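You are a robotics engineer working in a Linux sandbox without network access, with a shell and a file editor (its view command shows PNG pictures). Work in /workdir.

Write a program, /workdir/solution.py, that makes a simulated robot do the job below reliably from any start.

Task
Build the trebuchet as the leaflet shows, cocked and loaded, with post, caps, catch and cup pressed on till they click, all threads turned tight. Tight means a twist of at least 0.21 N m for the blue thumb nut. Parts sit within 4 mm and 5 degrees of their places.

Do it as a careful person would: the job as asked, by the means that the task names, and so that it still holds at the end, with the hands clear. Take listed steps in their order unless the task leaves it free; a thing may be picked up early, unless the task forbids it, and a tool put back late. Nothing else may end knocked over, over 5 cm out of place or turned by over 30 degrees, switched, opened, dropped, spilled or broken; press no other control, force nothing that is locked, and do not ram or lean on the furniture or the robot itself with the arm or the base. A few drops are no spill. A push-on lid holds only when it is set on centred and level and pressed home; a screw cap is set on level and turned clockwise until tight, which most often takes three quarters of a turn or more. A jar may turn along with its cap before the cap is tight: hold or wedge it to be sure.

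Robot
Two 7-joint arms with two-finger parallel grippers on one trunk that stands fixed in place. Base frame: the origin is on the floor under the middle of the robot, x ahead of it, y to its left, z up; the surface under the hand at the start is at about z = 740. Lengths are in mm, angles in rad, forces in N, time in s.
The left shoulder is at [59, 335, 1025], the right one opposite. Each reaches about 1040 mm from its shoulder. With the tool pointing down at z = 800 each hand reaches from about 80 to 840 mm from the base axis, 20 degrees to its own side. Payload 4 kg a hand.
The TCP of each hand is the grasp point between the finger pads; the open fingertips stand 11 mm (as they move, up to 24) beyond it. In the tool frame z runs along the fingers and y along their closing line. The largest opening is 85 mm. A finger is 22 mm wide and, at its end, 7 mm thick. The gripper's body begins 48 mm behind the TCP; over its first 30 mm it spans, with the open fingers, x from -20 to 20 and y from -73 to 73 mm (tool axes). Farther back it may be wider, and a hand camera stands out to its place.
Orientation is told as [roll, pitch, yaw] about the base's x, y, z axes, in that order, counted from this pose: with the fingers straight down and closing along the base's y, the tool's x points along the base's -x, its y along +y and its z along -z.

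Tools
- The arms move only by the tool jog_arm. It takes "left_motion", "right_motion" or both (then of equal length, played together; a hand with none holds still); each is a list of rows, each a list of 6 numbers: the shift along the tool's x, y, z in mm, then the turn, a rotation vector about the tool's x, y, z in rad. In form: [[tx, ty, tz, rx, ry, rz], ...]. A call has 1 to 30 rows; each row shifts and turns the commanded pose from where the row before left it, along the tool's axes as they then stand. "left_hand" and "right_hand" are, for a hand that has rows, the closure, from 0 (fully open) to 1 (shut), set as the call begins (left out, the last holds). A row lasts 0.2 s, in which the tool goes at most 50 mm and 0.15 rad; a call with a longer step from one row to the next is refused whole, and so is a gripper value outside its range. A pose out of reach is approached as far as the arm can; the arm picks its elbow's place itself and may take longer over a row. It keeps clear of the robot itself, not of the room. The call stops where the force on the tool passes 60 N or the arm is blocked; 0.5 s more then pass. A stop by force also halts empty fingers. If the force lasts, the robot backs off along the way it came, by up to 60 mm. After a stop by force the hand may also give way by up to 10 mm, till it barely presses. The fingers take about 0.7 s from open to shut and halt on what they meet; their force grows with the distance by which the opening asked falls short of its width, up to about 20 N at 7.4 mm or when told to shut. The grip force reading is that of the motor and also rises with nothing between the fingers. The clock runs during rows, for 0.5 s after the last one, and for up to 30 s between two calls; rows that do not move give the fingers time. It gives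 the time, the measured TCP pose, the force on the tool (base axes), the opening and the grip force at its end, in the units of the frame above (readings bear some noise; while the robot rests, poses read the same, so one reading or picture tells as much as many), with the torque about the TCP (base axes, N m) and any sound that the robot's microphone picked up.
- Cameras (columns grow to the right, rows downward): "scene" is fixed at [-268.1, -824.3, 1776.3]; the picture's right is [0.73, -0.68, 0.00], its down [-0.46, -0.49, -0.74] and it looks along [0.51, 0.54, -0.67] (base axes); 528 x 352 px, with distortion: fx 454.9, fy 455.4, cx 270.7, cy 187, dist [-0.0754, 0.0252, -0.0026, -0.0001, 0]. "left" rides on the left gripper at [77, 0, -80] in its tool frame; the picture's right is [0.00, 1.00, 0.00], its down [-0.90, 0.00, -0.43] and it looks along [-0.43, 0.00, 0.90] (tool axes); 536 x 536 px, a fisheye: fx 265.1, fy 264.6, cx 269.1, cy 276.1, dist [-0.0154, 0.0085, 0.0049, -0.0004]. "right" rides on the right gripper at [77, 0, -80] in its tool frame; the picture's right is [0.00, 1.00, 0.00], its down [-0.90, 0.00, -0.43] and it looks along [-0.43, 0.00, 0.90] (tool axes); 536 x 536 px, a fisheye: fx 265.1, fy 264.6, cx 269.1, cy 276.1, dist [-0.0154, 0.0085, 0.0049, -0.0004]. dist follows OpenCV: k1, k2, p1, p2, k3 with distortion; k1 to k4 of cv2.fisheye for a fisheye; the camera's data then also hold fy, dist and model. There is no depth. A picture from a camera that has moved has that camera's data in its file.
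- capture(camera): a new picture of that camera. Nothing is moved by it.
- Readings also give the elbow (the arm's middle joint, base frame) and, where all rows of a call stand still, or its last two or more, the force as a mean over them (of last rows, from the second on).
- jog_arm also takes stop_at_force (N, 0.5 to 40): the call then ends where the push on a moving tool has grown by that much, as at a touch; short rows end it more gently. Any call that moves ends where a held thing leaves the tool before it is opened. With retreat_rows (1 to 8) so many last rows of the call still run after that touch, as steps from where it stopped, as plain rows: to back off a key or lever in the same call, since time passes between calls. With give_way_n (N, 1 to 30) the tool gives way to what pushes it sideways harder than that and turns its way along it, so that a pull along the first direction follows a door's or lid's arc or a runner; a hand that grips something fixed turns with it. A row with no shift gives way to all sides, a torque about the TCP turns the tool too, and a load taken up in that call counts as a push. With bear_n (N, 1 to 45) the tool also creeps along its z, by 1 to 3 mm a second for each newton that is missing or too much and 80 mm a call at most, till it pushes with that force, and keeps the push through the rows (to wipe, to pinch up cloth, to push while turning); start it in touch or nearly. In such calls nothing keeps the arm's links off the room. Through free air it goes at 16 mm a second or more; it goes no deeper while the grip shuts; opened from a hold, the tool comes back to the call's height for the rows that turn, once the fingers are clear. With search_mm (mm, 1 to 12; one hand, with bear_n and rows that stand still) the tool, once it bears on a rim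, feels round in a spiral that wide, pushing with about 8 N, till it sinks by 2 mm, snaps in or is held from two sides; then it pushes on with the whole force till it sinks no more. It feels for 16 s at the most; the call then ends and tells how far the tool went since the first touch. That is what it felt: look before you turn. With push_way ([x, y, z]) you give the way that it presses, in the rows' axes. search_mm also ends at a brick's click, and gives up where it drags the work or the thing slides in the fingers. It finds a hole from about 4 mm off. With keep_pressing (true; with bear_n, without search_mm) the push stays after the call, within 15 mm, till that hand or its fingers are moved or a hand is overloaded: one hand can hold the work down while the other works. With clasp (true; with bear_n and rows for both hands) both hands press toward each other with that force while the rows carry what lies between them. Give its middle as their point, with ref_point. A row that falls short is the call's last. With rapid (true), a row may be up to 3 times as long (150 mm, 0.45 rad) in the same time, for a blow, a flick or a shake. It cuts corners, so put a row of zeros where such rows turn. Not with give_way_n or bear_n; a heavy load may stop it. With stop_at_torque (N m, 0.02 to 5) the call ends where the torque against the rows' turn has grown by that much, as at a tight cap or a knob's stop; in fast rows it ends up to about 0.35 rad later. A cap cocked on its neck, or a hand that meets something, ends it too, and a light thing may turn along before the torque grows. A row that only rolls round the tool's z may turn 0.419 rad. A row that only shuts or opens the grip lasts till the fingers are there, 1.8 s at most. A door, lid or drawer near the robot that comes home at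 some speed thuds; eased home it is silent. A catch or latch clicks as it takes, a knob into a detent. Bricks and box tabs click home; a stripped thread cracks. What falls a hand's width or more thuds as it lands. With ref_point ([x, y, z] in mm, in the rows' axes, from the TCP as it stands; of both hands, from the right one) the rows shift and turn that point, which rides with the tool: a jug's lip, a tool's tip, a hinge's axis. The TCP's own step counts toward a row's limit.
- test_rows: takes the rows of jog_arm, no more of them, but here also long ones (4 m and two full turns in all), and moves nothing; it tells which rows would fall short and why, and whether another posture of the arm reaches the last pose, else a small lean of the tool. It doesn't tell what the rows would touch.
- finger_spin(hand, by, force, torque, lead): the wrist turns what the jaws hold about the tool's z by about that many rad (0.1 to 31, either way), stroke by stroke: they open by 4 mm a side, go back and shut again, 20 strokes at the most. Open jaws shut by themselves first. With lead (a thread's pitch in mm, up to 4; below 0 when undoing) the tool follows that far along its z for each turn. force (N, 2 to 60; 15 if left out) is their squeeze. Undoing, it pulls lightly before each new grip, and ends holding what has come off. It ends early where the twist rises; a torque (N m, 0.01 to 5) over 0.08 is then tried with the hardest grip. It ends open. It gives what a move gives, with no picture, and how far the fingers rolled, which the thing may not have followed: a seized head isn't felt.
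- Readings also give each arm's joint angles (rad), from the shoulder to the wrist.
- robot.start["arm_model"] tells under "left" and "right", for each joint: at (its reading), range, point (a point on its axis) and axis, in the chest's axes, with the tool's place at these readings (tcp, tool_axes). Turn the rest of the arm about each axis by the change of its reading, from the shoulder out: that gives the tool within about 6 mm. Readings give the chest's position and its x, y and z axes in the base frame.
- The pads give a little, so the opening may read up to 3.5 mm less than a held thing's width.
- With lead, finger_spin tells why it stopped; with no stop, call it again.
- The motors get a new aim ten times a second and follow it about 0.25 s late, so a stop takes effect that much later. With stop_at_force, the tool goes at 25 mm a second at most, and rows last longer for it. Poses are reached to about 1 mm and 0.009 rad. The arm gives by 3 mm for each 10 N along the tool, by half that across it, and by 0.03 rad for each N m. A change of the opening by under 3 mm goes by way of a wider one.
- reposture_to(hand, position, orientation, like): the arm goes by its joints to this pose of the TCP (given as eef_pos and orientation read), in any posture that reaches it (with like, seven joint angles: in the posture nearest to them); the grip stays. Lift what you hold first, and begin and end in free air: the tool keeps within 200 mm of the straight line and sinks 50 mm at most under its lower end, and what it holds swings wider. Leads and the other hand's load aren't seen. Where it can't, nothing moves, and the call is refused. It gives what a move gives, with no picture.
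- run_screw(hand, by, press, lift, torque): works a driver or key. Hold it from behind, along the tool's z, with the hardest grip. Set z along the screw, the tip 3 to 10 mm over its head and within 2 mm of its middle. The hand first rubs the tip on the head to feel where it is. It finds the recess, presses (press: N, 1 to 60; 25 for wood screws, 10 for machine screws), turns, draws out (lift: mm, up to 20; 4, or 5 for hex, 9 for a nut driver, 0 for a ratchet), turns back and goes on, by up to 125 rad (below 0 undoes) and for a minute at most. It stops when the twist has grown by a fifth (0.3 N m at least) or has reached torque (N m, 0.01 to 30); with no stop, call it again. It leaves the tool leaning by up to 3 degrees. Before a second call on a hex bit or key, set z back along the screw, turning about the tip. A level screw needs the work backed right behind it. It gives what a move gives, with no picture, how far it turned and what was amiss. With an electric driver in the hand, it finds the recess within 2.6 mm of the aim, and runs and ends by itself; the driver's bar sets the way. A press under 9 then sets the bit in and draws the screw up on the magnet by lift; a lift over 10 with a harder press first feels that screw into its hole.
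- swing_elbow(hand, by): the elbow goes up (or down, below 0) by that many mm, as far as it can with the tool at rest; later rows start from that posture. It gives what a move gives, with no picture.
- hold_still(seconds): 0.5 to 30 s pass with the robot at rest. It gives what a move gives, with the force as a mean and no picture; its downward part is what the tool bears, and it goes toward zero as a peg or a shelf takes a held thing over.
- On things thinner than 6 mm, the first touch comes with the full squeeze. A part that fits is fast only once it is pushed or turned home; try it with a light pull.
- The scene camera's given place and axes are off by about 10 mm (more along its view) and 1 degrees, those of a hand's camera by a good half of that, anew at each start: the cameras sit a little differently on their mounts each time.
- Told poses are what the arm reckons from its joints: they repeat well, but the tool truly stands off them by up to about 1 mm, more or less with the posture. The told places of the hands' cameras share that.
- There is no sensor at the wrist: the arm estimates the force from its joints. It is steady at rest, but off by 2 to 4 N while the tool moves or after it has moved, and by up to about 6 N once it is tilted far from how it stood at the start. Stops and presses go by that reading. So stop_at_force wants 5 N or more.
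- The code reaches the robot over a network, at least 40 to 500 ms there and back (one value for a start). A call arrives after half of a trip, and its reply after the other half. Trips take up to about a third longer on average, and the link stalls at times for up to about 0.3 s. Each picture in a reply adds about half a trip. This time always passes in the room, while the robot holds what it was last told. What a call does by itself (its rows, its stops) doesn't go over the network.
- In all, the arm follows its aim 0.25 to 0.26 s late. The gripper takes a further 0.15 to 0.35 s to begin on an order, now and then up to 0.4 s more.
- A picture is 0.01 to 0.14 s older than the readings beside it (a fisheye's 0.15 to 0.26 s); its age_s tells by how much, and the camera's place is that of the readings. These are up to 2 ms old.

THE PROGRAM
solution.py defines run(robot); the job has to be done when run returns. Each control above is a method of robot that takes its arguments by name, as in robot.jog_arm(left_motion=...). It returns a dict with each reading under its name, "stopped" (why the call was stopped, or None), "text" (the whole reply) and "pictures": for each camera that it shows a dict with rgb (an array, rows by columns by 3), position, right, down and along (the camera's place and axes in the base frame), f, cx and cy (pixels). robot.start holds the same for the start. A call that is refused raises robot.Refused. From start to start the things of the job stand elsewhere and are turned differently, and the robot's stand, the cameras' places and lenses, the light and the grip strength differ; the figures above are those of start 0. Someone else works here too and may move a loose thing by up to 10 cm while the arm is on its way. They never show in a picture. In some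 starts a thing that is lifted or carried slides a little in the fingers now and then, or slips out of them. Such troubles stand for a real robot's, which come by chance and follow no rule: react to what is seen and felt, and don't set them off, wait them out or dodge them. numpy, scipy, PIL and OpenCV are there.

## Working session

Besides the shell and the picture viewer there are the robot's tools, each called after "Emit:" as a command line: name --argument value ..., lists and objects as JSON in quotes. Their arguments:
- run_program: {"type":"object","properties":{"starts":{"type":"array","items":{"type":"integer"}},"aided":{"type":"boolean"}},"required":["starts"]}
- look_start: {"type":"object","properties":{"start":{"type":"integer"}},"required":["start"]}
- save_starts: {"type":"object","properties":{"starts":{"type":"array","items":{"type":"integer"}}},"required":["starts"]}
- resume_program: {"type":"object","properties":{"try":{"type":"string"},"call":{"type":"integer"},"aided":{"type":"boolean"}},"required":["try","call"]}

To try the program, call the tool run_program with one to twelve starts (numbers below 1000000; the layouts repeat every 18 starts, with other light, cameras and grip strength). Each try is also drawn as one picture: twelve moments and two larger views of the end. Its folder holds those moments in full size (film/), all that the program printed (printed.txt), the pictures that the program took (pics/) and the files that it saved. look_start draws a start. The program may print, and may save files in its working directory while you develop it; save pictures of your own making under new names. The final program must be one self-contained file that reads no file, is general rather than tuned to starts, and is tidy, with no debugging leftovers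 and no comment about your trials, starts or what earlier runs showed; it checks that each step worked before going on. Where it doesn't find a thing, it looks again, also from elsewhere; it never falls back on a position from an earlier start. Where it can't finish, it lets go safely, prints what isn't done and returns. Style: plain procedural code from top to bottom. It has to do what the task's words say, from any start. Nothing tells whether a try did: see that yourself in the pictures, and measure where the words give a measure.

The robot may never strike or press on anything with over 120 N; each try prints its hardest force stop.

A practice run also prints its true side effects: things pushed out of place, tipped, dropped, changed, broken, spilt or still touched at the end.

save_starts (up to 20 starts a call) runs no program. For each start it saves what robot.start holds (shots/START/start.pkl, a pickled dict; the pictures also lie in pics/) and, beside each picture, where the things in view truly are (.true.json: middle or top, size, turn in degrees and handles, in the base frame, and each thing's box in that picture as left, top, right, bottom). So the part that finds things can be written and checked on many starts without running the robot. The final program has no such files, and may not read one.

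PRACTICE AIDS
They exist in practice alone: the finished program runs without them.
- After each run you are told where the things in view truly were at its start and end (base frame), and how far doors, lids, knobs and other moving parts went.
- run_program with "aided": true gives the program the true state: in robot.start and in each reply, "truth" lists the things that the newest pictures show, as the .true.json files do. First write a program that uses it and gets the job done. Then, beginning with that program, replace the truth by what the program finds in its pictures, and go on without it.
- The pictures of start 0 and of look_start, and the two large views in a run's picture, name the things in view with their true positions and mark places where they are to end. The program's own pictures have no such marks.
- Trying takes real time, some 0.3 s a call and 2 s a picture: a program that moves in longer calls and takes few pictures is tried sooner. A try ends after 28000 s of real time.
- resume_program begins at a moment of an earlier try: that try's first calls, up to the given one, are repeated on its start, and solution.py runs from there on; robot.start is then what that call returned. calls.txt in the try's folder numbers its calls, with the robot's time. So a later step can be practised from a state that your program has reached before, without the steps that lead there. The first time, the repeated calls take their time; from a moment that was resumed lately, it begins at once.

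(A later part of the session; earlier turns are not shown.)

```bash
cd /workdir; wc -l dev/p*.py; ls; ls tools dev
```

```text
   73 dev/p1_geo.py
  185 dev/p2_shapes.py
  202 dev/p3_vision.py
  245 dev/p4_find.py
  214 dev/p5_move.py
  155 dev/p6_plan.py
  511 dev/p7_job.py
 1585 total
dev
dev_029
pics
runs
shots
solution.py
start0
tmp
tools
dev:
base0.py
base1.py
cal0.pkl
cal6.pkl
e1.py
e2.py
e3.py
e4.py
e5.py
e5lib.py
e6.py
e7.py
e8.py
e9.py
fit.py
head.py
hooks.py
m_base.py
m_fing.py
m_parts.py
p1_geo.py
p2_shapes.py
p3_vision.py
p4_find.py
p5_move.py
p6_plan.py
p7_job.py
resume.py
t_base.py
t_cal.py
t_find.py
t_inhand.py
t_plan.py
t_seated.py
t_survey.py
vis.py

tools:
cam.py
grid.py
lab.py
lay.py
mk.sh
mkres.py
odd.sh
pr.sh
sheet.py
up.py
v.py
```

```bash
cd /workdir; cat dev/p1_geo.py dev/p2_shapes.py
```

```text
"""Builds the trebuchet of the leaflet, one hand at a time, from what the two hand cameras show.

Lengths are in mm and angles in rad. A pose is a 4 x 4 matrix; a thing's origin is the middle of its underside.
"""
from contextlib import suppress
from functools import cache

import cv2
import numpy as np
from scipy.spatial.transform import Rotation


# ---------------------------------------------------------------- geometry
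def turn(vec):
    return cv2.Rodrigues(np.array(vec, float))[0]


def rx(a):
    return turn([a, 0, 0])


def ry(a):
    return turn([0, a, 0])


def rz(a):
    return turn([0, 0, a])


def frame(R=np.eye(3), p=(0, 0, 0)):
    T = np.eye(4)
    T[:3, :3], T[:3, 3] = R, p
    return T


def shift(x=0.0, y=0.0, z=0.0):
    return frame(p=(x, y, z))


def inv(T):
    return frame(T[:3, :3].T, -T[:3, :3].T @ T[:3, 3])


def apply(T, pts):
    return np.asarray(pts, float) @ T[:3, :3].T + T[:3, 3]


def length(v):
    return np.linalg.norm(v, axis=-1)


def unit(v):
    v = np.asarray(v, float)
    return v / (length(v)[..., None] + 1e-12)


def wrap(a):
    return (a + np.pi) % (2 * np.pi) - np.pi


def rotvec(R):
    return Rotation.from_matrix(R).as_rotvec()


def nudge(T, d):
    """T turned by d[3:] about its own origin and shifted by d[:3], both in the outer axes."""
    return frame(turn(d[3:]) @ T[:3, :3], T[:3, 3] + d[:3])


def grid(*axes):
    return np.stack(np.meshgrid(*axes, indexing='ij'), -1)


# ---------------------------------------------------------------- shapes
# A shape has points along its edges, rods and balls whose outline depends on the view, and solids (boxes or upright
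# cylinders) that hide and collide. Its core points lie inside the solids and its skin points on them. It is sought
# by its colour up to the height top.
XZ = frame(rx(np.pi / 2))
YZ = frame(np.array([[0, 0, 1.0], [1, 0, 0], [0, 1, 0]]))
SLOPE = frame(ry(-1.055), (0, 0, 4))


def box(lo, hi, T=np.eye(4)):
    lo, hi = np.array(lo, float), np.array(hi, float)
    return T @ shift(*(lo + hi) / 2), np.abs(hi - lo) / 2, False


def slab(hx, hy, z0, z1, x=0.0, y=0.0):
    return box((x - hx, y - hy, z0), (x + hx, y + hy, z1))


def drum(r, z0, z1, x=0.0, T=np.eye(4)):
    return box((x - r, -r, z0), (x + r, r, z1), T)[:2] + (True,)


def placed(solids, T):
    return [(T @ S, half, is_round) for S, half, is_round in solids]


def solid_points(solids, gap, inset=None):
    """Points on the solids, or with an inset, in them."""
    out = []
    for S, half, is_round in solids:
        half = half if inset is None else np.maximum(half - inset, 1e-3)
        counts = np.ceil(2 * half / gap - 0.01).astype(int) + 1
        p = grid(*[np.linspace(-1, 1, n) if n > 1 else [0.0] for n in counts]).reshape(-1, 3)
        if inset is None:
            p = p[np.abs(p).max(1) == 1]
        if is_round:
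            p[:, :2] *= (np.abs(p[:, :2]).max(1) / (length(p[:, :2]) + 1e-9))[:, None]
        out.append(apply(S, p * half))
    return np.vstack(out)


def depth_in(pts, solids):
    """How deep each point lies in the solids (below 0: how far outside)."""
    best = np.full(len(pts), -np.inf)
    for S, half, is_round in solids:
        p = np.abs((pts - S[:3, 3]) @ S[:3, :3])
        if is_round:
            p[:, :2] = length(p[:, :2])[:, None]
        best = np.maximum(best, (half - p).min(1))
    return best


def shape(lines, solids, rods=(), gap=1.5, top=np.inf):
    pts, tan = [np.zeros((0, 3))], [np.zeros((0, 3))]
    for line in lines:
        for a, b in zip(line[:-1], line[1:]):
            n = max(1, int(length(b - a) / gap + 0.13))
            pts.append(a + np.outer((np.arange(n) + 0.5) / n, b - a))
            tan.append(np.tile(unit(b - a), (n, 1)))
    skin = solid_points(solids, 1.4)
    core = solid_points(solids, 2.5 * gap, 2.5)
    core = np.random.default_rng(0).permutation(core[core[:, 2] < top])[:120]
    return dict(pts=np.vstack(pts), tan=np.vstack(tan), rods=list(rods), solids=solids, skin=skin, core=core, top=top,
                middle=(skin.min(0) + skin.max(0)) / 2, radius=length(np.ptp(skin, axis=0)) / 2)


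def loop(poly, z, T=np.eye(4)):
    return apply(T, [(x, y, z) for x, y in list(poly) + [poly[0]]])


def oblong(hx, hy, x=0.0, y=0.0):
    return [(x - hx, y - hy), (x + hx, y - hy), (x + hx, y + hy), (x - hx, y + hy)]


def circle(r, x=0.0):
    n = max(12, int(r * 4))
    r = r / np.cos(np.pi / n)
    return [(x + r * np.cos(a), r * np.sin(a)) for a in np.arange(n) * 2 * np.pi / n]


def mirrored(half):
    return half + [(-x, z) for x, z in half[::-1]]


def prism(poly, z0, z1, T=np.eye(4)):
    return [loop(poly, z0, T), loop(poly, z1, T)] + [apply(T, [(x, y, z0), (x, y, z1)]) for x, y in poly]


def slabs_shape(slabs, gap, top=np.inf):
    lines = [line for hx, hy, z0, z1, x, y in slabs for line in prism(oblong(hx, hy, x, y), z0, z1)]
    return shape(lines, [slab(*s) for s in slabs], gap=gap, top=top)


def tower_shape():
    def leg(z):
        return 33.9 - 27.1 * (z - 30) / 101

    lines = prism(mirrored([(59.5, 0), (59.5, 26), (56.5, 29), (leg(29) + 5, 29), (leg(131.4) + 5, 131.4), (13.9, 131.4),
                            (13.9, 160), (5.4, 160), (4.4, 158), (4.4, 146)]), -4.1, 4.1, XZ)
    for z0, z1 in ((29, 75), (84, 131.4)):
        lines += [loop(mirrored([(leg(z0) - 5, z0), (leg(z1) - 5, z1)]), y, XZ) for y in (-4.1, 4.1)]
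    solids = [slab(59.5, 4.1, 0, 29), slab(13.9, 4.1, 131.4, 146), slab(18, 4.1, 75, 84)]
    for s in (-1, 1):
        solids += [slab(4.6, 4.1, 146, 160, s * 9.3), drum(2.6, 29, 48, s * 51.2),
                   box((-4.8, -4.1, 0), (4.8, 4.1, 106), frame(ry(-s * 0.262), (s * 33.9, 0, 30)))]
        lines.append(loop(circle(1.8, s * 51.2), 48))
    return shape(lines, solids, [((s * 51.2, 0, 29), (s * 51.2, 0, 46), 2.55) for s in (-1, 1)], gap=2.0)


def post_shape():
    lines = prism(mirrored([(8, 0), (8, 131.4), (15.5, 131.4), (15.5, 154.5), (10.2, 154.5), (9.2, 152.5), (9.2, 145)]),
                  -8, 8, YZ)
    return shape(lines, [slab(8, 8, 0, 131.4), slab(8, 15.5, 131.4, 145)]
                 + [slab(8, 2.9, 145, 154.5, 0, y) for y in (-12.6, 12.6)])


def arm_shape():
    axle = shift(-65, 0, 4.6) @ XZ
    lines = [np.array([(-140.3, y, z), (140.3, y, z)]) for y in (-8.1, 8.1) for z in (0, 9.2)]
    lines += [np.array([(x, -8.1, 4.6), (x, 8.1, 4.6)]) for x in (-144.3, 144.3)]
    lines += [loop(circle(r, x), z) for r, x, z in
              ((13.65, -130, 12.3), (3.5, -130, 55), (4, -130, 12.3), (3, 135.3, 18.4), (3.7, 135.3, 9.2))]
    lines += [loop(circle(r), s * y, axle) for r, y in ((3.7, 46.8), (4.8, 28.7)) for s in (-1, 1)]
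    solids = [slab(143.3, 8.1, 0, 9.2), drum(3.7, -46.8, 46.8, 0, axle), drum(4.8, -28.7, 28.7, 0, axle),
              drum(13.65, 9.2, 12.3, -130), drum(4, 9.2, 54.5, -130), drum(3.7, 9.2, 17.4, 135.3)]
    rods = [((-130, 0, 12.3), (-130, 0, 54), 4), ((135.3, 0, 9.2), (135.3, 0, 17.4), 3.7)]
    rods += [((-65, s * y0, 4.6), (-65, s * y1, 4.6), r) for s in (-1, 1)
             for y0, y1, r in ((8.1, 28.7, 4.8), (28.7, 46.8, 3.7))]
    return shape(lines, solids, rods, gap=2.0)


def saddle_lines(hx, hy, notch, notch_top, top, T):
    """Edges of a hollow cover with a notch in its two broad sides."""
    poly = mirrored([(notch, notch_top), (notch, 0), (hx, 0), (hx, top)])
    return [loop(poly, y, T) for y in (-hy, hy)] + [apply(T, [(x, z, -hy), (x, z, hy)]) for x in (-hx, hx) for z in (0, top)]


def round_shape(r, h, hole):
    return shape([loop(circle(q), z) for q in (r, hole) for z in (0, h)], [drum(r, 0, h)], [((0, 0, 0), (0, 0, h), r)])


SHAPES = dict(
    base=slabs_shape([(169.7, 64.7, 3, 15.3, 0, 0), (12.3, 12.3, 15.3, 37, 95, 0)]
                     + [(64.3, 8.2, 15.3, 39.2, -50, y) for y in (-35, 35)]
                     + [(18.7, 29.5, 15.3, 24.3, x, 0) for x in (-146.3, 146.3)], 4.0, 15),
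    rack=slabs_shape([(89.7, 70, 0, 10, 15, 0), (15, 15, 10, 30, 88, 0)]
                     + [(63.5, 11, 10, 26, 0, y) for y in (-35, 35)], 4.0, 10),
    rest=slabs_shape([(6, 25, 0, 12, x, 0) for x in (-100, 100)] + [(94, 6, 0, 3, 0, 0)], 2.0),
    block=slabs_shape([(14.7, 24.7, 0, 29.7, 0, 0)], 1.5),
    tower=tower_shape(),
    tie=shape(prism(oblong(43.8, 6.85), 0, 9.2) + [loop(circle(3.6, x), z) for x in (-35, 35) for z in (0, 9.2)],
              [slab(43.8, 6.85, 0, 9.2)]),
    post=post_shape(),
    arm=arm_shape(),
    catch=shape(saddle_lines(18.7, 11.25, 10.2, 11, 14.7, YZ) + prism(oblong(2.6, 11.6), 14.7, 28.6),
                [slab(11.25, 18.7, 0, 14.7), slab(2.6, 11.6, 14.7, 28.6)]),
    cap=shape(saddle_lines(17.2, 7.1, 6, 10.9, 14.8, XZ), [slab(17.2, 7.1, 0, 14.8)]),
    disc=round_shape(19.5, 9, 5.1),
    nut=round_shape(14.55, 14.3, 4.2),
    cup=shape([loop(circle(r), z) for r, z in ((24.3, 28.5), (20.8, 28.5), (24.3, 11))],
              [drum(24.3, 11, 28.5), drum(15, 0, 11)], [((0, 0, 11), (0, 0, 28.5), 24.3)]),
    ball=shape([], [drum(r, 26 - z, 26 + z) for r, z in ((25.2, 5), (23, 11), (19, 17), (13, 22), (3, 25.8))],
               [((0, 0, 26), (0, 0, 26), 25.8)]),
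    ring=shape([loop(circle(r), 4) for r in (20, 12)], [drum(20, 0, 8)]),
    leaflet=shape([apply(SLOPE, [(150, -210, 0), (0, -210, 0), (0, 210, 0), (150, 210, 0)])],
                  [box((0, -210, -8), (330, 210, 0), SLOPE)], gap=6.0, top=62),
)


def symmetries(kind, *turns):
    """All the ways of turning a thing about its middle that these turns give, each leaving it as it was."""
    group = [np.eye(3)]
    for R in group:
        group += [R @ S for S in turns if all(np.abs(R @ S - Q).max() > 0.01 for Q in group)]
    middle = np.array([0, 0, SHAPES[kind]['middle'][2]])
    return np.array([frame(R, middle - R @ middle) for R in group])


HALF, ROUND, FLIP = rz(np.pi), rz(np.pi / 12), rx(np.pi)
ALIKE = {kind: symmetries(kind, *turns) for kind, turns in dict(
    base=[], rack=[], rest=[HALF], leaflet=[], arm=[], tower=[HALF], post=[HALF], catch=[HALF], cap=[HALF], tie=[HALF, FLIP],
    block=[HALF, ry(np.pi / 2)], disc=[ROUND, FLIP], nut=[ROUND, FLIP], ring=[ROUND], cup=[ROUND], ball=[ROUND]).items()}
```

```bash
cd /workdir; cat dev/p3_vision.py dev/p4_find.py
```

```text
# ---------------------------------------------------------------- the hand
TABLE = 740.0
DOWN = np.diag([-1.0, 1.0, -1.0])
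MOUNT = frame(ry(-np.radians(25.5)) @ rz(np.pi / 2), (77, 0, -80))


def tip_reach(opening):
    """How far the fingertips stand beyond the TCP."""
    return np.sqrt(57.5 ** 2 - (opening / 2 - 5.7) ** 2) - 33


def finger_solids(opening, grow=0.0):
    w, tip, solids = opening / 2, tip_reach(opening), []
    for s in (-1, 1):
        for half, y0, y1, z0, z1 in ((11, w, w + 7.5, tip - 37.5, tip), (8, w + 7, w + 14, tip - 40, tip - 6),
                                     (17, w + 1, w + 32, tip - 52, tip - 37), (17, 6 + w / 2, w + 42, -62, tip - 50),
                                     (17, 6, 67 + w / 4.7, -92, -58)):
            solids.append(box((-half - grow, s * (y0 - grow), z0), (half + grow, s * (y1 + grow), z1 + grow)))
    return solids + [slab(20 + grow, 43, -104, -48 + grow)]


# ---------------------------------------------------------------- pictures
def pixels(view, pts):
    """Where the fisheye picture shows points of the base frame."""
    p = (pts - view['cam'][:3, 3]) @ view['cam'][:3, :3]
    r = np.hypot(p[..., 0], p[..., 1]) + 1e-9
    t = np.minimum(np.arctan2(r, p[..., 2]), 1.5)
    k, t2 = view['dist'], t * t
    s = t * (1 + t2 * (k[0] + t2 * (k[1] + t2 * (k[2] + t2 * k[3])))) / r
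    return np.stack([view['f'] * s * p[..., 0] + view['cx'], view['fy'] * s * p[..., 1] + view['cy']], -1)


def rays(view, uv):
    """The directions, in the base frame, in which these places of the picture lie."""
    q = (uv - (view['cx'], view['cy'])) / (view['f'], view['fy'])
    t = np.linspace(0, 1.6, 200)
    t = np.interp(length(q), t * np.polyval(np.r_[view['dist'][3::-1], 1], t * t), t)[..., None]
    return np.concatenate([unit(q) * np.sin(t), np.cos(t)], -1) @ view['cam'][:3, :3].T


def in_picture(view, uv):
    return (np.abs(uv - 267.5).max(-1) < 262) & (length(uv - (view['cx'], view['cy'])) < 295)


def sample(image, uv, how=cv2.INTER_LINEAR):
    flat = uv.reshape(-1, 2).astype(np.float32)
    pad = np.zeros((512 - len(flat) % 512, 2), np.float32)
    got = cv2.remap(image, np.vstack([flat, pad]).reshape(-1, 512, 2), None, how)
    return got.reshape(-1, *image.shape[2:])[:len(flat)].reshape(uv.shape[:-1] + image.shape[2:])


def hidden(pts, eye, solids, slack=0.3):
    """Which of the points a solid hides from the eye."""
    out = np.zeros(len(pts), bool)
    for S, half, is_round in solids:
        p, e = (pts - S[:3, 3]) @ S[:3, :3], (eye - S[:3, 3]) @ S[:3, :3]
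        d, half = e - p + 1e-9, half - slack
        a, b = (-half - p) / d, (half - p) / d
        t0, t1 = np.maximum(np.minimum(a, b).max(1), 0), np.minimum(np.maximum(a, b).min(1), 1)
        hit = t0 < t1
        if is_round:
            t = np.clip(-(p[:, :2] * d[:, :2]).sum(1) / (d[:, :2] ** 2).sum(1), t0, t1)
            hit &= length(p[:, :2] + t[:, None] * d[:, :2]) < half[0]
        out |= hit
    return out


def in_the_way(solids, eye, point, radius):
    """Those solids that may hide something within the radius of the point."""
    way, far = unit(point - eye), length(point - eye)
    near = []
    for solid in solids:
        to = solid[0][:3, 3] - eye
        if length(to - way * np.clip(to @ way, 0, far)) < radius + length(solid[1]):
            near.append(solid)
    return near


def make_view(picture, tool, opening, mount):
    soft = cv2.GaussianBlur(picture['rgb'].astype(np.float32), (0, 0), 0.7)
    view = {key: picture[key] for key in ('f', 'fy', 'cx', 'cy', 'dist')}
    view.update(tool=tool, cam=tool @ mount, soft=soft)
    view['fingers'] = placed(finger_solids(opening, 1.0), tool)
    view['gx'], view['gy'] = (cv2.Sobel(soft, cv2.CV_32F, dx, 1 - dx, ksize=1, scale=0.5) for dx in (1, 0))
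    view['grain'] = max(0.5, float(np.median(length(view['gx'][100:350, 100:430]))))
    return view


# ---------------------------------------------------------------- fitting shapes to edges
def outline(form, eye):
    """Edge points of a shape and their directions, with rods and balls as the eye (in the shape's axes) sees them."""
    pts, tan = [form['pts']], [form['tan']]
    for a, b, r in form['rods']:
        a, b = np.array(a, float), np.array(b, float)
        if length(b - a) == 0:
            far, to = length(eye - a), unit(eye - a)
            u, w = unit(np.cross(to, [0.3, 0.5, 0.1])), np.arange(90)[:, None] * 2 * np.pi / 90
            out = np.cos(w) * u + np.sin(w) * np.cross(to, u)
            pts.append(a + to * r * r / far + out * r * np.sqrt(max(0, 1 - (r / far) ** 2)))
            tan.append(np.cross(to, out))
            continue
        axis, n = unit(b - a), max(2, int(length(b - a) / 1.5))
        to = (eye - a) - axis * ((eye - a) @ axis)
        c = r / (length(to) + 1e-9)
        for side in (-1, 1) if c < 0.9 else ():
            out = unit(to) * c + side * np.sqrt(1 - c * c) * np.cross(axis, unit(to))
            pts.append(a + r * out + np.outer((np.arange(n) + 0.5) / n, b - a))
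            tan.append(np.tile(axis, (n, 1)))
    return np.vstack(pts), np.vstack(tan)


def find_edges(view, uv, normal, reach):
    """For each point, how far along its normal the picture's edge lies, and how plain that edge is (0 to 1)."""
    s = np.arange(-np.ceil(reach * 2) - 1, np.ceil(reach * 2) + 2) * 0.5
    line = uv[:, None] + s[None, :, None] * normal[:, None]
    lines = line + np.array([-1, 0, 1])[:, None, None, None] * normal[:, None, ::-1] * (1, -1)
    gx, gy = (sample(view[key], lines, cv2.INTER_CUBIC).mean(0) for key in ('gx', 'gy'))
    g = gx * normal[:, None, :1] + gy * normal[:, None, 1:]
    g = np.maximum(g @ view['change'], 0) if 'change' in view else length(g)
    a, b, c = g[:, :-2], g[:, 1:-1], g[:, 2:]
    score = np.where((b >= a) & (b > c), b * np.exp(-(s[1:-1] / reach) ** 2), 0)
    rows, i = np.arange(len(uv)), score.argmax(1)
    a, b, c = a[rows, i], b[rows, i], c[rows, i]
    off = s[1 + i] + np.clip(0.25 * (a - c) / (a - 2 * b + c - 1e-9), -0.5, 0.5)
    return off, np.clip((b / view['grain'] - 1.5) / 3, 0, 1) * (score[rows, i] > 0)


def measure(view, form, T, others, reach):
    """The visible edge points of a shape at T, the pixels they move by per mm, their misfit and its weight."""
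    eye = view['cam'][:3, 3]
    pts, tan = outline(form, apply(inv(T), eye))
    pts, tan = apply(T, pts), tan @ T[:3, :3].T
    uv = pixels(view, pts)
    along = pixels(view, pts + 0.5 * tan) - uv
    ok = in_picture(view, uv) & (length(along) > 0.08)
    ok[ok] = ~hidden(pts[ok], eye, placed(form['solids'], T) + others)
    pts, uv, normal = pts[ok], uv[ok], unit(along[ok][:, ::-1] * (1, -1))
    slope = ((pixels(view, pts + 0.1 * np.eye(3)[:, None]) - uv) * normal).sum(2).T * 10
    return (pts, slope) + find_edges(view, uv, normal, reach)


def sharpness(view, form, T, others, way):
    """How well those edges of a shape at T lie on the picture's that would show a shift along the way."""
    others = in_the_way(others + view['fingers'], view['cam'][:3, 3], apply(T, form['middle']), form['radius'])
    _, slope, misfit, weight = measure(view, form, T, others, 2.5)
    telling = (slope @ way) ** 2
    return (telling * weight * np.exp(-(misfit / 1.5) ** 2)).sum() / (telling.sum() + 1e-9)


def solve(J, misfit, weight, stiffness, drift, reach):
    """Robust least squares for the step that takes up the misfits, held by a prior from which it has drifted so far."""
    step = np.zeros(J.shape[1])
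    for scale in (reach,) + (max(0.35, reach / 4),) * 4:
        w = weight / (1 + ((misfit - J @ step) / scale) ** 2) / max(0.5, reach / 3) ** 2
        step = np.linalg.solve(J.T @ (J * w[:, None]) + stiffness, J.T @ (w * misfit) - stiffness @ drift)
    return step


def fit(views, form, T, sigma, others, reaches=(6, 4, 2.5, 1.5, 1.5), axes=None):
    """The pose near T at which the shape's edges lie on the pictures' edges, and the share of them that do.

    sigma says how far it may well be off: three shifts and three turns, along and about the given axes."""
    axes = frame(p=apply(T, form['middle'])) if axes is None else axes
    R, body = axes[:3, :3], inv(axes) @ T
    stiffness, drift = np.diag(1 / np.array(sigma, float) ** 2), np.zeros(6)
    blockers = [in_the_way(others + v['fingers'], v['cam'][:3, 3], apply(T, form['middle']), form['radius'] + 10)
                for v in views]
    for reach in reaches:
        got = [measure(v, form, T, b, reach) for v, b in zip(views, blockers)]
        pts, slope, misfit, weight = (np.concatenate(column) for column in zip(*got))
        if len(pts) < 12:
            return T, 0.0
        J = np.c_[slope @ R, np.cross(pts - apply(axes, drift[:3]), slope) @ R]
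        step = solve(J, misfit, weight, stiffness, drift, reach)
        drift = drift + step
        T = axes @ frame(turn(drift[3:]), drift[:3]) @ body
    return T, float(np.mean(weight * (np.abs(misfit - J @ step) < 0.75)))


def calibrate(views, base):
    """From one camera's pictures of the base: the edges' support, how the camera truly sits, and where the base is.

    The first rounds go by the plate's rim alone, where wood turns to blue."""
    rim = shape([loop(oblong(169.7, 64.7), 15.3)], SHAPES['base']['solids'][:1], gap=4.0)
    sigma = np.array([20, 20, 0.01, 1e-5, 1e-5, 0.1] + [8] * 3 + [0.012] * 3)
    drift, start, mount = np.zeros(12), base, MOUNT
    for reach in (24, 16, 10, 6, 5, 4, 3, 2, 1.5, 1.5):
        rows = []
        for view in views:
            R, view = view['tool'][:3, :3], dict(view, cam=view['tool'] @ mount)
            if reach > 5:
                view['change'] = np.array([0.7, 0, -0.7])
            pts, slope, misfit, weight = measure(view, rim if reach > 5 else SHAPES['base'], base, view['fingers'], reach)
            rows.append((np.c_[slope, np.cross(pts - base[:3, 3], slope), -slope @ R,
                               -np.cross(pts - view['cam'][:3, 3], slope) @ R], misfit, weight))
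        J, misfit, weight = (np.concatenate(column) for column in zip(*rows))
        step = solve(J, misfit, weight, np.diag(1 / sigma ** 2), drift, reach)
        drift = drift + step
        base, mount = nudge(start, drift[:6]), nudge(MOUNT, drift[6:])
    return float(np.mean(weight * (np.abs(misfit - J @ step) < 0.75))), mount, base


# ---------------------------------------------------------------- finding things
# Samples of each colour as log(red / green), log(blue / green) and log(brightness), all relative to the table's.
COLOURS = dict(
    table=[(0, 0, 0.2), (0, 0.02, -0.25)],
    grey=[(0.16, -0.13, -0.25), (0.18, -0.15, 0.2), (0.19, -0.17, 0.65)],
    dark=[(-0.02, 0.05, -0.95), (0.13, -0.1, -0.9), (0.15, -0.12, -1.5)],
    sage=[(0.07, -0.17, -0.6), (0.11, -0.22, -0.2), (0.13, -0.21, 0.25)],
    cream=[(0.25, -0.32, -0.05), (0.22, -0.28, 0.5)],
    wood=[(0.36, -0.47, 0.3), (0.42, -0.52, -0.3), (0.5, -0.6, 0.1)],
    teal=[(-0.55, -0.23, -0.6), (-0.55, -0.23, 0), (-0.22, -0.2, 0.2)],
    purple=[(0.42, 0, 0.3), (0.55, 0.1, -0.5), (0.8, 0.25, -0.3)],
    red=[(0.7, -0.18, 0.1), (1.2, -0.27, -0.4)],
    orange=[(0.75, -0.65, 0.2), (0.83, -1.0, -0.2)],
    yellow=[(0.3, -0.75, 0.4), (0.35, -1.2, 0)],
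    blue=[(0.06, 0.12, 0.35), (-0.1, 0.2, 0.3), (-0.22, 0.32, -0.2), (-0.25, 0.4, -0.7)],
)
NAMES = list(COLOURS)


def tones(rgb, table):
    log = np.log((rgb + 6) / (table + 6)).astype(np.float32)
    return np.stack([log[..., 0] - log[..., 1], log[..., 2] - log[..., 1], log.mean(-1)], -1)


def classify(tone):
    """The number of the nearest colour."""
    scale = np.array([1, 1, 0.22], np.float32)
    samples = np.array([s for name in NAMES for s in COLOURS[name]], np.float32) * scale
    number = np.array([i for i, name in enumerate(NAMES) for _ in COLOURS[name]], np.uint8)
    return number[((samples ** 2).sum(1) - 2 * (tone * scale) @ samples.T).argmin(-1)]


def table_colour(views):
    """The table's colour in one camera's pictures: the bluest part of the work area and what is like it."""
    pts = grid(np.arange(300, 850, 10.0), np.arange(-500, 500, 10.0), [TABLE]).reshape(-1, 3)
    rgb = np.vstack([sample(v['soft'], uv[in_picture(v, uv)]) for v in views for uv in [pixels(v, pts)]])
    tone = tones(rgb, np.zeros(3))
    blueness = tone[:, 1] - 0.3 * np.abs(tone[:, 0] + tone[:, 1])
    table = np.median(rgb[blueness > np.percentile(blueness, 85)], 0)
    for _ in range(2):
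        table = np.median(rgb[classify(tones(rgb, table)) == 0], 0)
    return table


def labels(view):
    """The picture as colour numbers counted from 1, with 0 where the hand or the lens's rim hides the scene."""
    if 'labels' not in view:
        uv = grid(np.arange(134) * 4 + 1.5, np.arange(134) * 4 + 1.5)[..., ::-1].reshape(-1, 2)
        eye = view['cam'][:3, 3]
        blind = ~in_picture(view, uv) | hidden(eye + 400 * rays(view, uv), eye, view['fingers'], -2)
        clear = np.kron(~blind.reshape(134, 134), np.ones((4, 4), np.uint8))
        some, table = view['soft'][2::4, 2::4][clear[2::4, 2::4] > 0], view['table']
        blue = some[classify(tones(some, table)) == 0]
        if len(blue) > 600:
            table = np.median(blue, 0)
        view['labels'] = (classify(tones(view['soft'], table)) + 1) * clear
    return view['labels']


# For each kind: its colours, and the turns that take it from upright to the other ways in which it can lie.
ON_SIDE, ON_END = rx(np.pi / 2), ry(np.pi / 2)
LOOKS = dict(
    base=('wood', []), rack=('wood cream', []), rest=('wood cream', []), leaflet=('cream grey', []),
    ring=('dark grey', []), ball=('orange', []),
    arm=('teal', [FLIP]), tower=('cream', [ON_SIDE]), post=('sage', [ON_END, ON_SIDE]), tie=('teal', [ON_SIDE]),
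    catch=('red', [ON_END, ON_SIDE, FLIP]), cap=('purple', [ON_SIDE, ON_END, FLIP]), block=('grey dark', [ON_SIDE]),
    disc=('grey cream', [ON_SIDE]), nut=('blue', [ON_SIDE]), cup=('yellow', [FLIP, ON_SIDE]))
LAYERS = np.array([3, 7, 12, 17, 23, 30, 38, 47, 60, 80, 100, 120, 140, 153])
CELL = 3.0
FLAT, LEANING = (5, 5, 0.02, 2e-4, 2e-4, 0.15), (3, 3, 0.3, 0.04, 0.04, 0.05)
FREE, SEATED = (5, 5, 2, 0.06, 0.06, 0.15), (1.5, 1.5, 0.05, 0.003, 0.003, 0.03)


def middle(thing):
    return apply(thing['T'], SHAPES[thing['kind']]['middle'])


def solids_of(things):
    return [solid for t in things for solid in placed(SHAPES[t['kind']]['solids'], t['T'])]


def others_than(job, thing):
    return [t for t in job['things'] if t is not thing and t['T'] is not None]


def ground(things, xy):
    """The height of what a loose thing would lie on at these places: the table, or the plate of the base or rack."""
    z = np.full(xy.shape[:-1], TABLE)
    for t in things:
        if t['kind'] in ('base', 'rack'):
            S, half, _ = solids_of([t])[0]
            z[np.all(np.abs((xy - S[:2, 3]) @ S[:2, :2]) < half[:2], -1)] = S[2, 3] + half[2]
    return z


def lying(kind, R):
    """The pose of a thing so turned, with its lowest point at height 0 and its middle over the origin."""
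    form = SHAPES[kind]
    return frame(R, np.r_[-(R @ form['middle'])[:2], -(form['skin'] @ R[2]).min() if kind != 'base' else 0])


def turn_between(kind, A, B):
    """The least angle between two poses of a thing, given its symmetries."""
    trace = np.einsum('ij,sji->s', A[:3, :3].T @ B[:3, :3], ALIKE[kind][:, :3, :3]).max()
    return np.arccos(np.clip((trace - 1) / 2, -1, 1))


def coloured(label, kind):
    return np.isin(label, [NAMES.index(name) + 1 for name in LOOKS[kind][0].split()])


def evidence(view, kind, things):
    """Two pictures: where the view shows the kind's colours, and where known things leave it clear at all."""
    seen = (labels(view) > 0).astype(np.uint8)
    for t in things:
        for solid in solids_of([t])[t['kind'] in ('base', 'rack'):]:
            pts = solid_points([solid], max(8, solid[1].max() / 4))
            ahead = (pts - view['cam'][:3, 3]) @ view['cam'][:3, 2] > 20
            if ahead.any():
                cv2.fillConvexPoly(seen, cv2.convexHull(pixels(view, pts[ahead]).round().astype(np.int32)), 0)
    return np.dstack([coloured(labels(view), kind) * seen, seen]).astype(np.float32)


def share(views, proofs, pts, prior=0.2):
    """The share of the views, the nearer counting more, that show the wanted colour at each point."""
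    total = np.zeros(pts.shape[:-1] + (2,)) + (0.05 * prior, 0.05)
    for view, proof in zip(views, proofs):
        total += sample(proof, pixels(view, pts)) * (9e4 / ((pts - view['cam'][:3, 3]) ** 2).sum(-1))[..., None]
    return total[..., 0] / total[..., 1]


def template(kind, T):
    """Points of the search layers in a thing at T and just round it, as (x, y, layer), and the weight of each."""
    form, rng = SHAPES[kind], np.random.default_rng(0)
    skin = apply(T, form['skin'])
    gap = max(1.5, form['radius'] / 45)
    layers = np.flatnonzero((LAYERS < min(skin[:, 2].max(), form['top'])) & (LAYERS > skin[:, 2].min()))
    cells = grid(*[np.arange(skin[:, i].min() - 12, skin[:, i].max() + 12, gap) for i in (0, 1)], layers).reshape(-1, 3)
    depth = depth_in(np.c_[cells[:, :2], LAYERS[cells[:, 2].astype(int)]], placed(form['solids'], T))
    inside = rng.permutation(cells[depth > 1.2])[:90]
    around = rng.permutation(cells[(depth < -3) & (depth > -7 - gap)])[:70]
    return np.vstack([inside, around]), np.r_[np.full(len(inside), 1 / len(inside)), np.full(len(around), -0.6 / len(around))]


def guesses(kind, views, proofs, things, rests, centre, reach):
    """Poses round the centre at which the kind's colours fill its shape and end there, the likeliest first."""
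    radius = SHAPES[kind]['radius']
    cell = CELL if radius < 100 else 1.5 * CELL
    rim = int((radius + 20) / cell)
    half = (np.array(reach) / cell).astype(int)
    xy = centre[:2] + cell * grid(*[np.arange(-n - rim, n + rim + 1) for n in half])
    floor, shares, found = ground(things, xy), {}, []
    for rest in rests:
        cells, weights = template(kind, rest)
        for k in set(cells[:, 2].astype(int)) - set(shares):
            shares[k] = share(views, proofs, np.dstack([xy, floor + LAYERS[k]])).astype(np.float32)
        tried = []
        for yaw in np.linspace(0, 2 * np.pi, 24 * int(np.ceil(radius / 40)), endpoint=False):
            T = frame(rz(yaw)) @ rest
            if any(turn_between(kind, T, U) < 0.01 for U in tried):
                continue
            tried.append(T)
            score = np.zeros(2 * half + 1, np.float32)
            for (i, j), k, w in zip((cells[:, :2] @ rz(yaw)[:2, :2].T / cell + rim).round().astype(int), cells[:, 2], weights):
                score += np.float32(w) * shares[int(k)][i:i + score.shape[0], j:j + score.shape[1]]
            for _ in range(4):
                i, j = np.unravel_index(score.argmax(), score.shape)
                found.append((score[i, j], shift(*xy[i + rim, j + rim], floor[i + rim, j + rim]) @ T))
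                score[max(0, i - 6):i + 7, max(0, j - 6):j + 7] = -1
    found.sort(key=lambda f: -f[0])
    kept, centre = [], SHAPES[kind]['middle']
    for score, T in found:
        if score > max(0.12, 0.45 * found[0][0]) and len(kept) < 10 and not any(
                length(apply(T, centre) - apply(U, centre)) < 0.4 * radius and turn_between(kind, T, U) < 0.6 for U in kept):
            kept.append(T)
    return kept


def best_views(views, kind, T, blockers, count):
    """The views that show the most of a thing at T, the largest."""
    pts = apply(T, SHAPES[kind]['core'][:30])

    def worth(view):
        eye = view['cam'][:3, 3]
        near = in_the_way(blockers + view['fingers'], eye, pts.mean(0), SHAPES[kind]['radius'])
        return np.mean(in_picture(view, pixels(view, pts)) & ~hidden(pts, eye, near)) / length(pts.mean(0) - eye)

    ranked = sorted([(worth(view), i) for i, view in enumerate(views)], reverse=True)
    return [views[i] for w, i in ranked[:count] if w > 0.4 * ranked[0][0]]


def likeness(views, kind, T, blockers, support):
    """The edges' support times the share of the thing that has its colours.

    Plain edges make up for glare. A thing that would be nearly all hidden counts for little."""
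    pts, right, seen = apply(T, SHAPES[kind]['core']), 0, 1
    for view in views:
        eye, label = view['cam'][:3, 3], sample(labels(view), pixels(view, pts), cv2.INTER_NEAREST)
        label = label[(label > 0) & ~hidden(pts, eye, in_the_way(blockers, eye, pts.mean(0), SHAPES[kind]['radius']))]
        right, seen = right + coloured(label, kind).sum(), seen + len(label)
    return support * np.clip(2 * support - 0.9, right / (seen + 2), 1) * min(1, 4 * seen / len(pts))


def merit(found):
    return found[1]


def judge(job, thing, views, seeds, sigma):
    """Fits a thing from each of the seeds. Gives the best pose, or None, and how well that fits (0 to 1)."""
    kind, blockers = thing['kind'], solids_of(others_than(job, thing))
    form, twins = SHAPES[kind], solids_of([t for t in others_than(job, thing) if t['kind'] == kind])

    def attempt(T):
        use = best_views(views, kind, T, blockers, 5)
        if not use:
            return None, 0.0
        T, support = fit(use, form, T, sigma, blockers)
        if np.mean(depth_in(apply(T, form['core']), twins) > 0) > 0.15:
            return None, 0.0
        return T, likeness(use, kind, T, blockers, support)

    ranked = sorted([attempt(T) for T in seeds] + [(None, 0.0)], key=merit, reverse=True)
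    best, wide = ranked[0], np.abs(form['skin'][:, :2]).max()
    for T, quality in ranked[:2]:
        for _ in range(2 * (0.1 < quality < 0.55 and quality > 0.6 * best[1])):
            axes = frame(p=apply(T, form['middle']))
            near = [axes @ frame(rz(s * 6 / wide)) @ inv(axes) @ T for s in (-1, 1)]
            U, better = max([attempt(U) for U in near + [T @ shift(s * 5) for s in (-1, 1)]], key=merit)
            if better < quality + 0.02:
                break
            T, quality = U, better
        best = max(best, (T, quality), key=merit)
    return best


def find(job, thing, views, centre, reach, tumbled=False):
    """Seeks a thing by its colours within reach of the centre, as judge does from seeds."""
    kind, things = thing['kind'], others_than(job, thing)
    rests = [lying(kind, R) for R in [np.eye(3)] + LOOKS[kind][1] * tumbled]
    if kind == 'arm':
        rests = [shift(z=12.5) @ rests[0]] + rests * tumbled
    seeds = guesses(kind, views, [evidence(view, kind, things) for view in views], things, rests, centre, reach)
    if kind == 'leaflet':
        seeds = [T for T in seeds if T[0, 0] > 0.7]
    return judge(job, thing, views, seeds, FREE if len(views) > 1 and (tumbled or kind == 'arm') else FLAT)
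```

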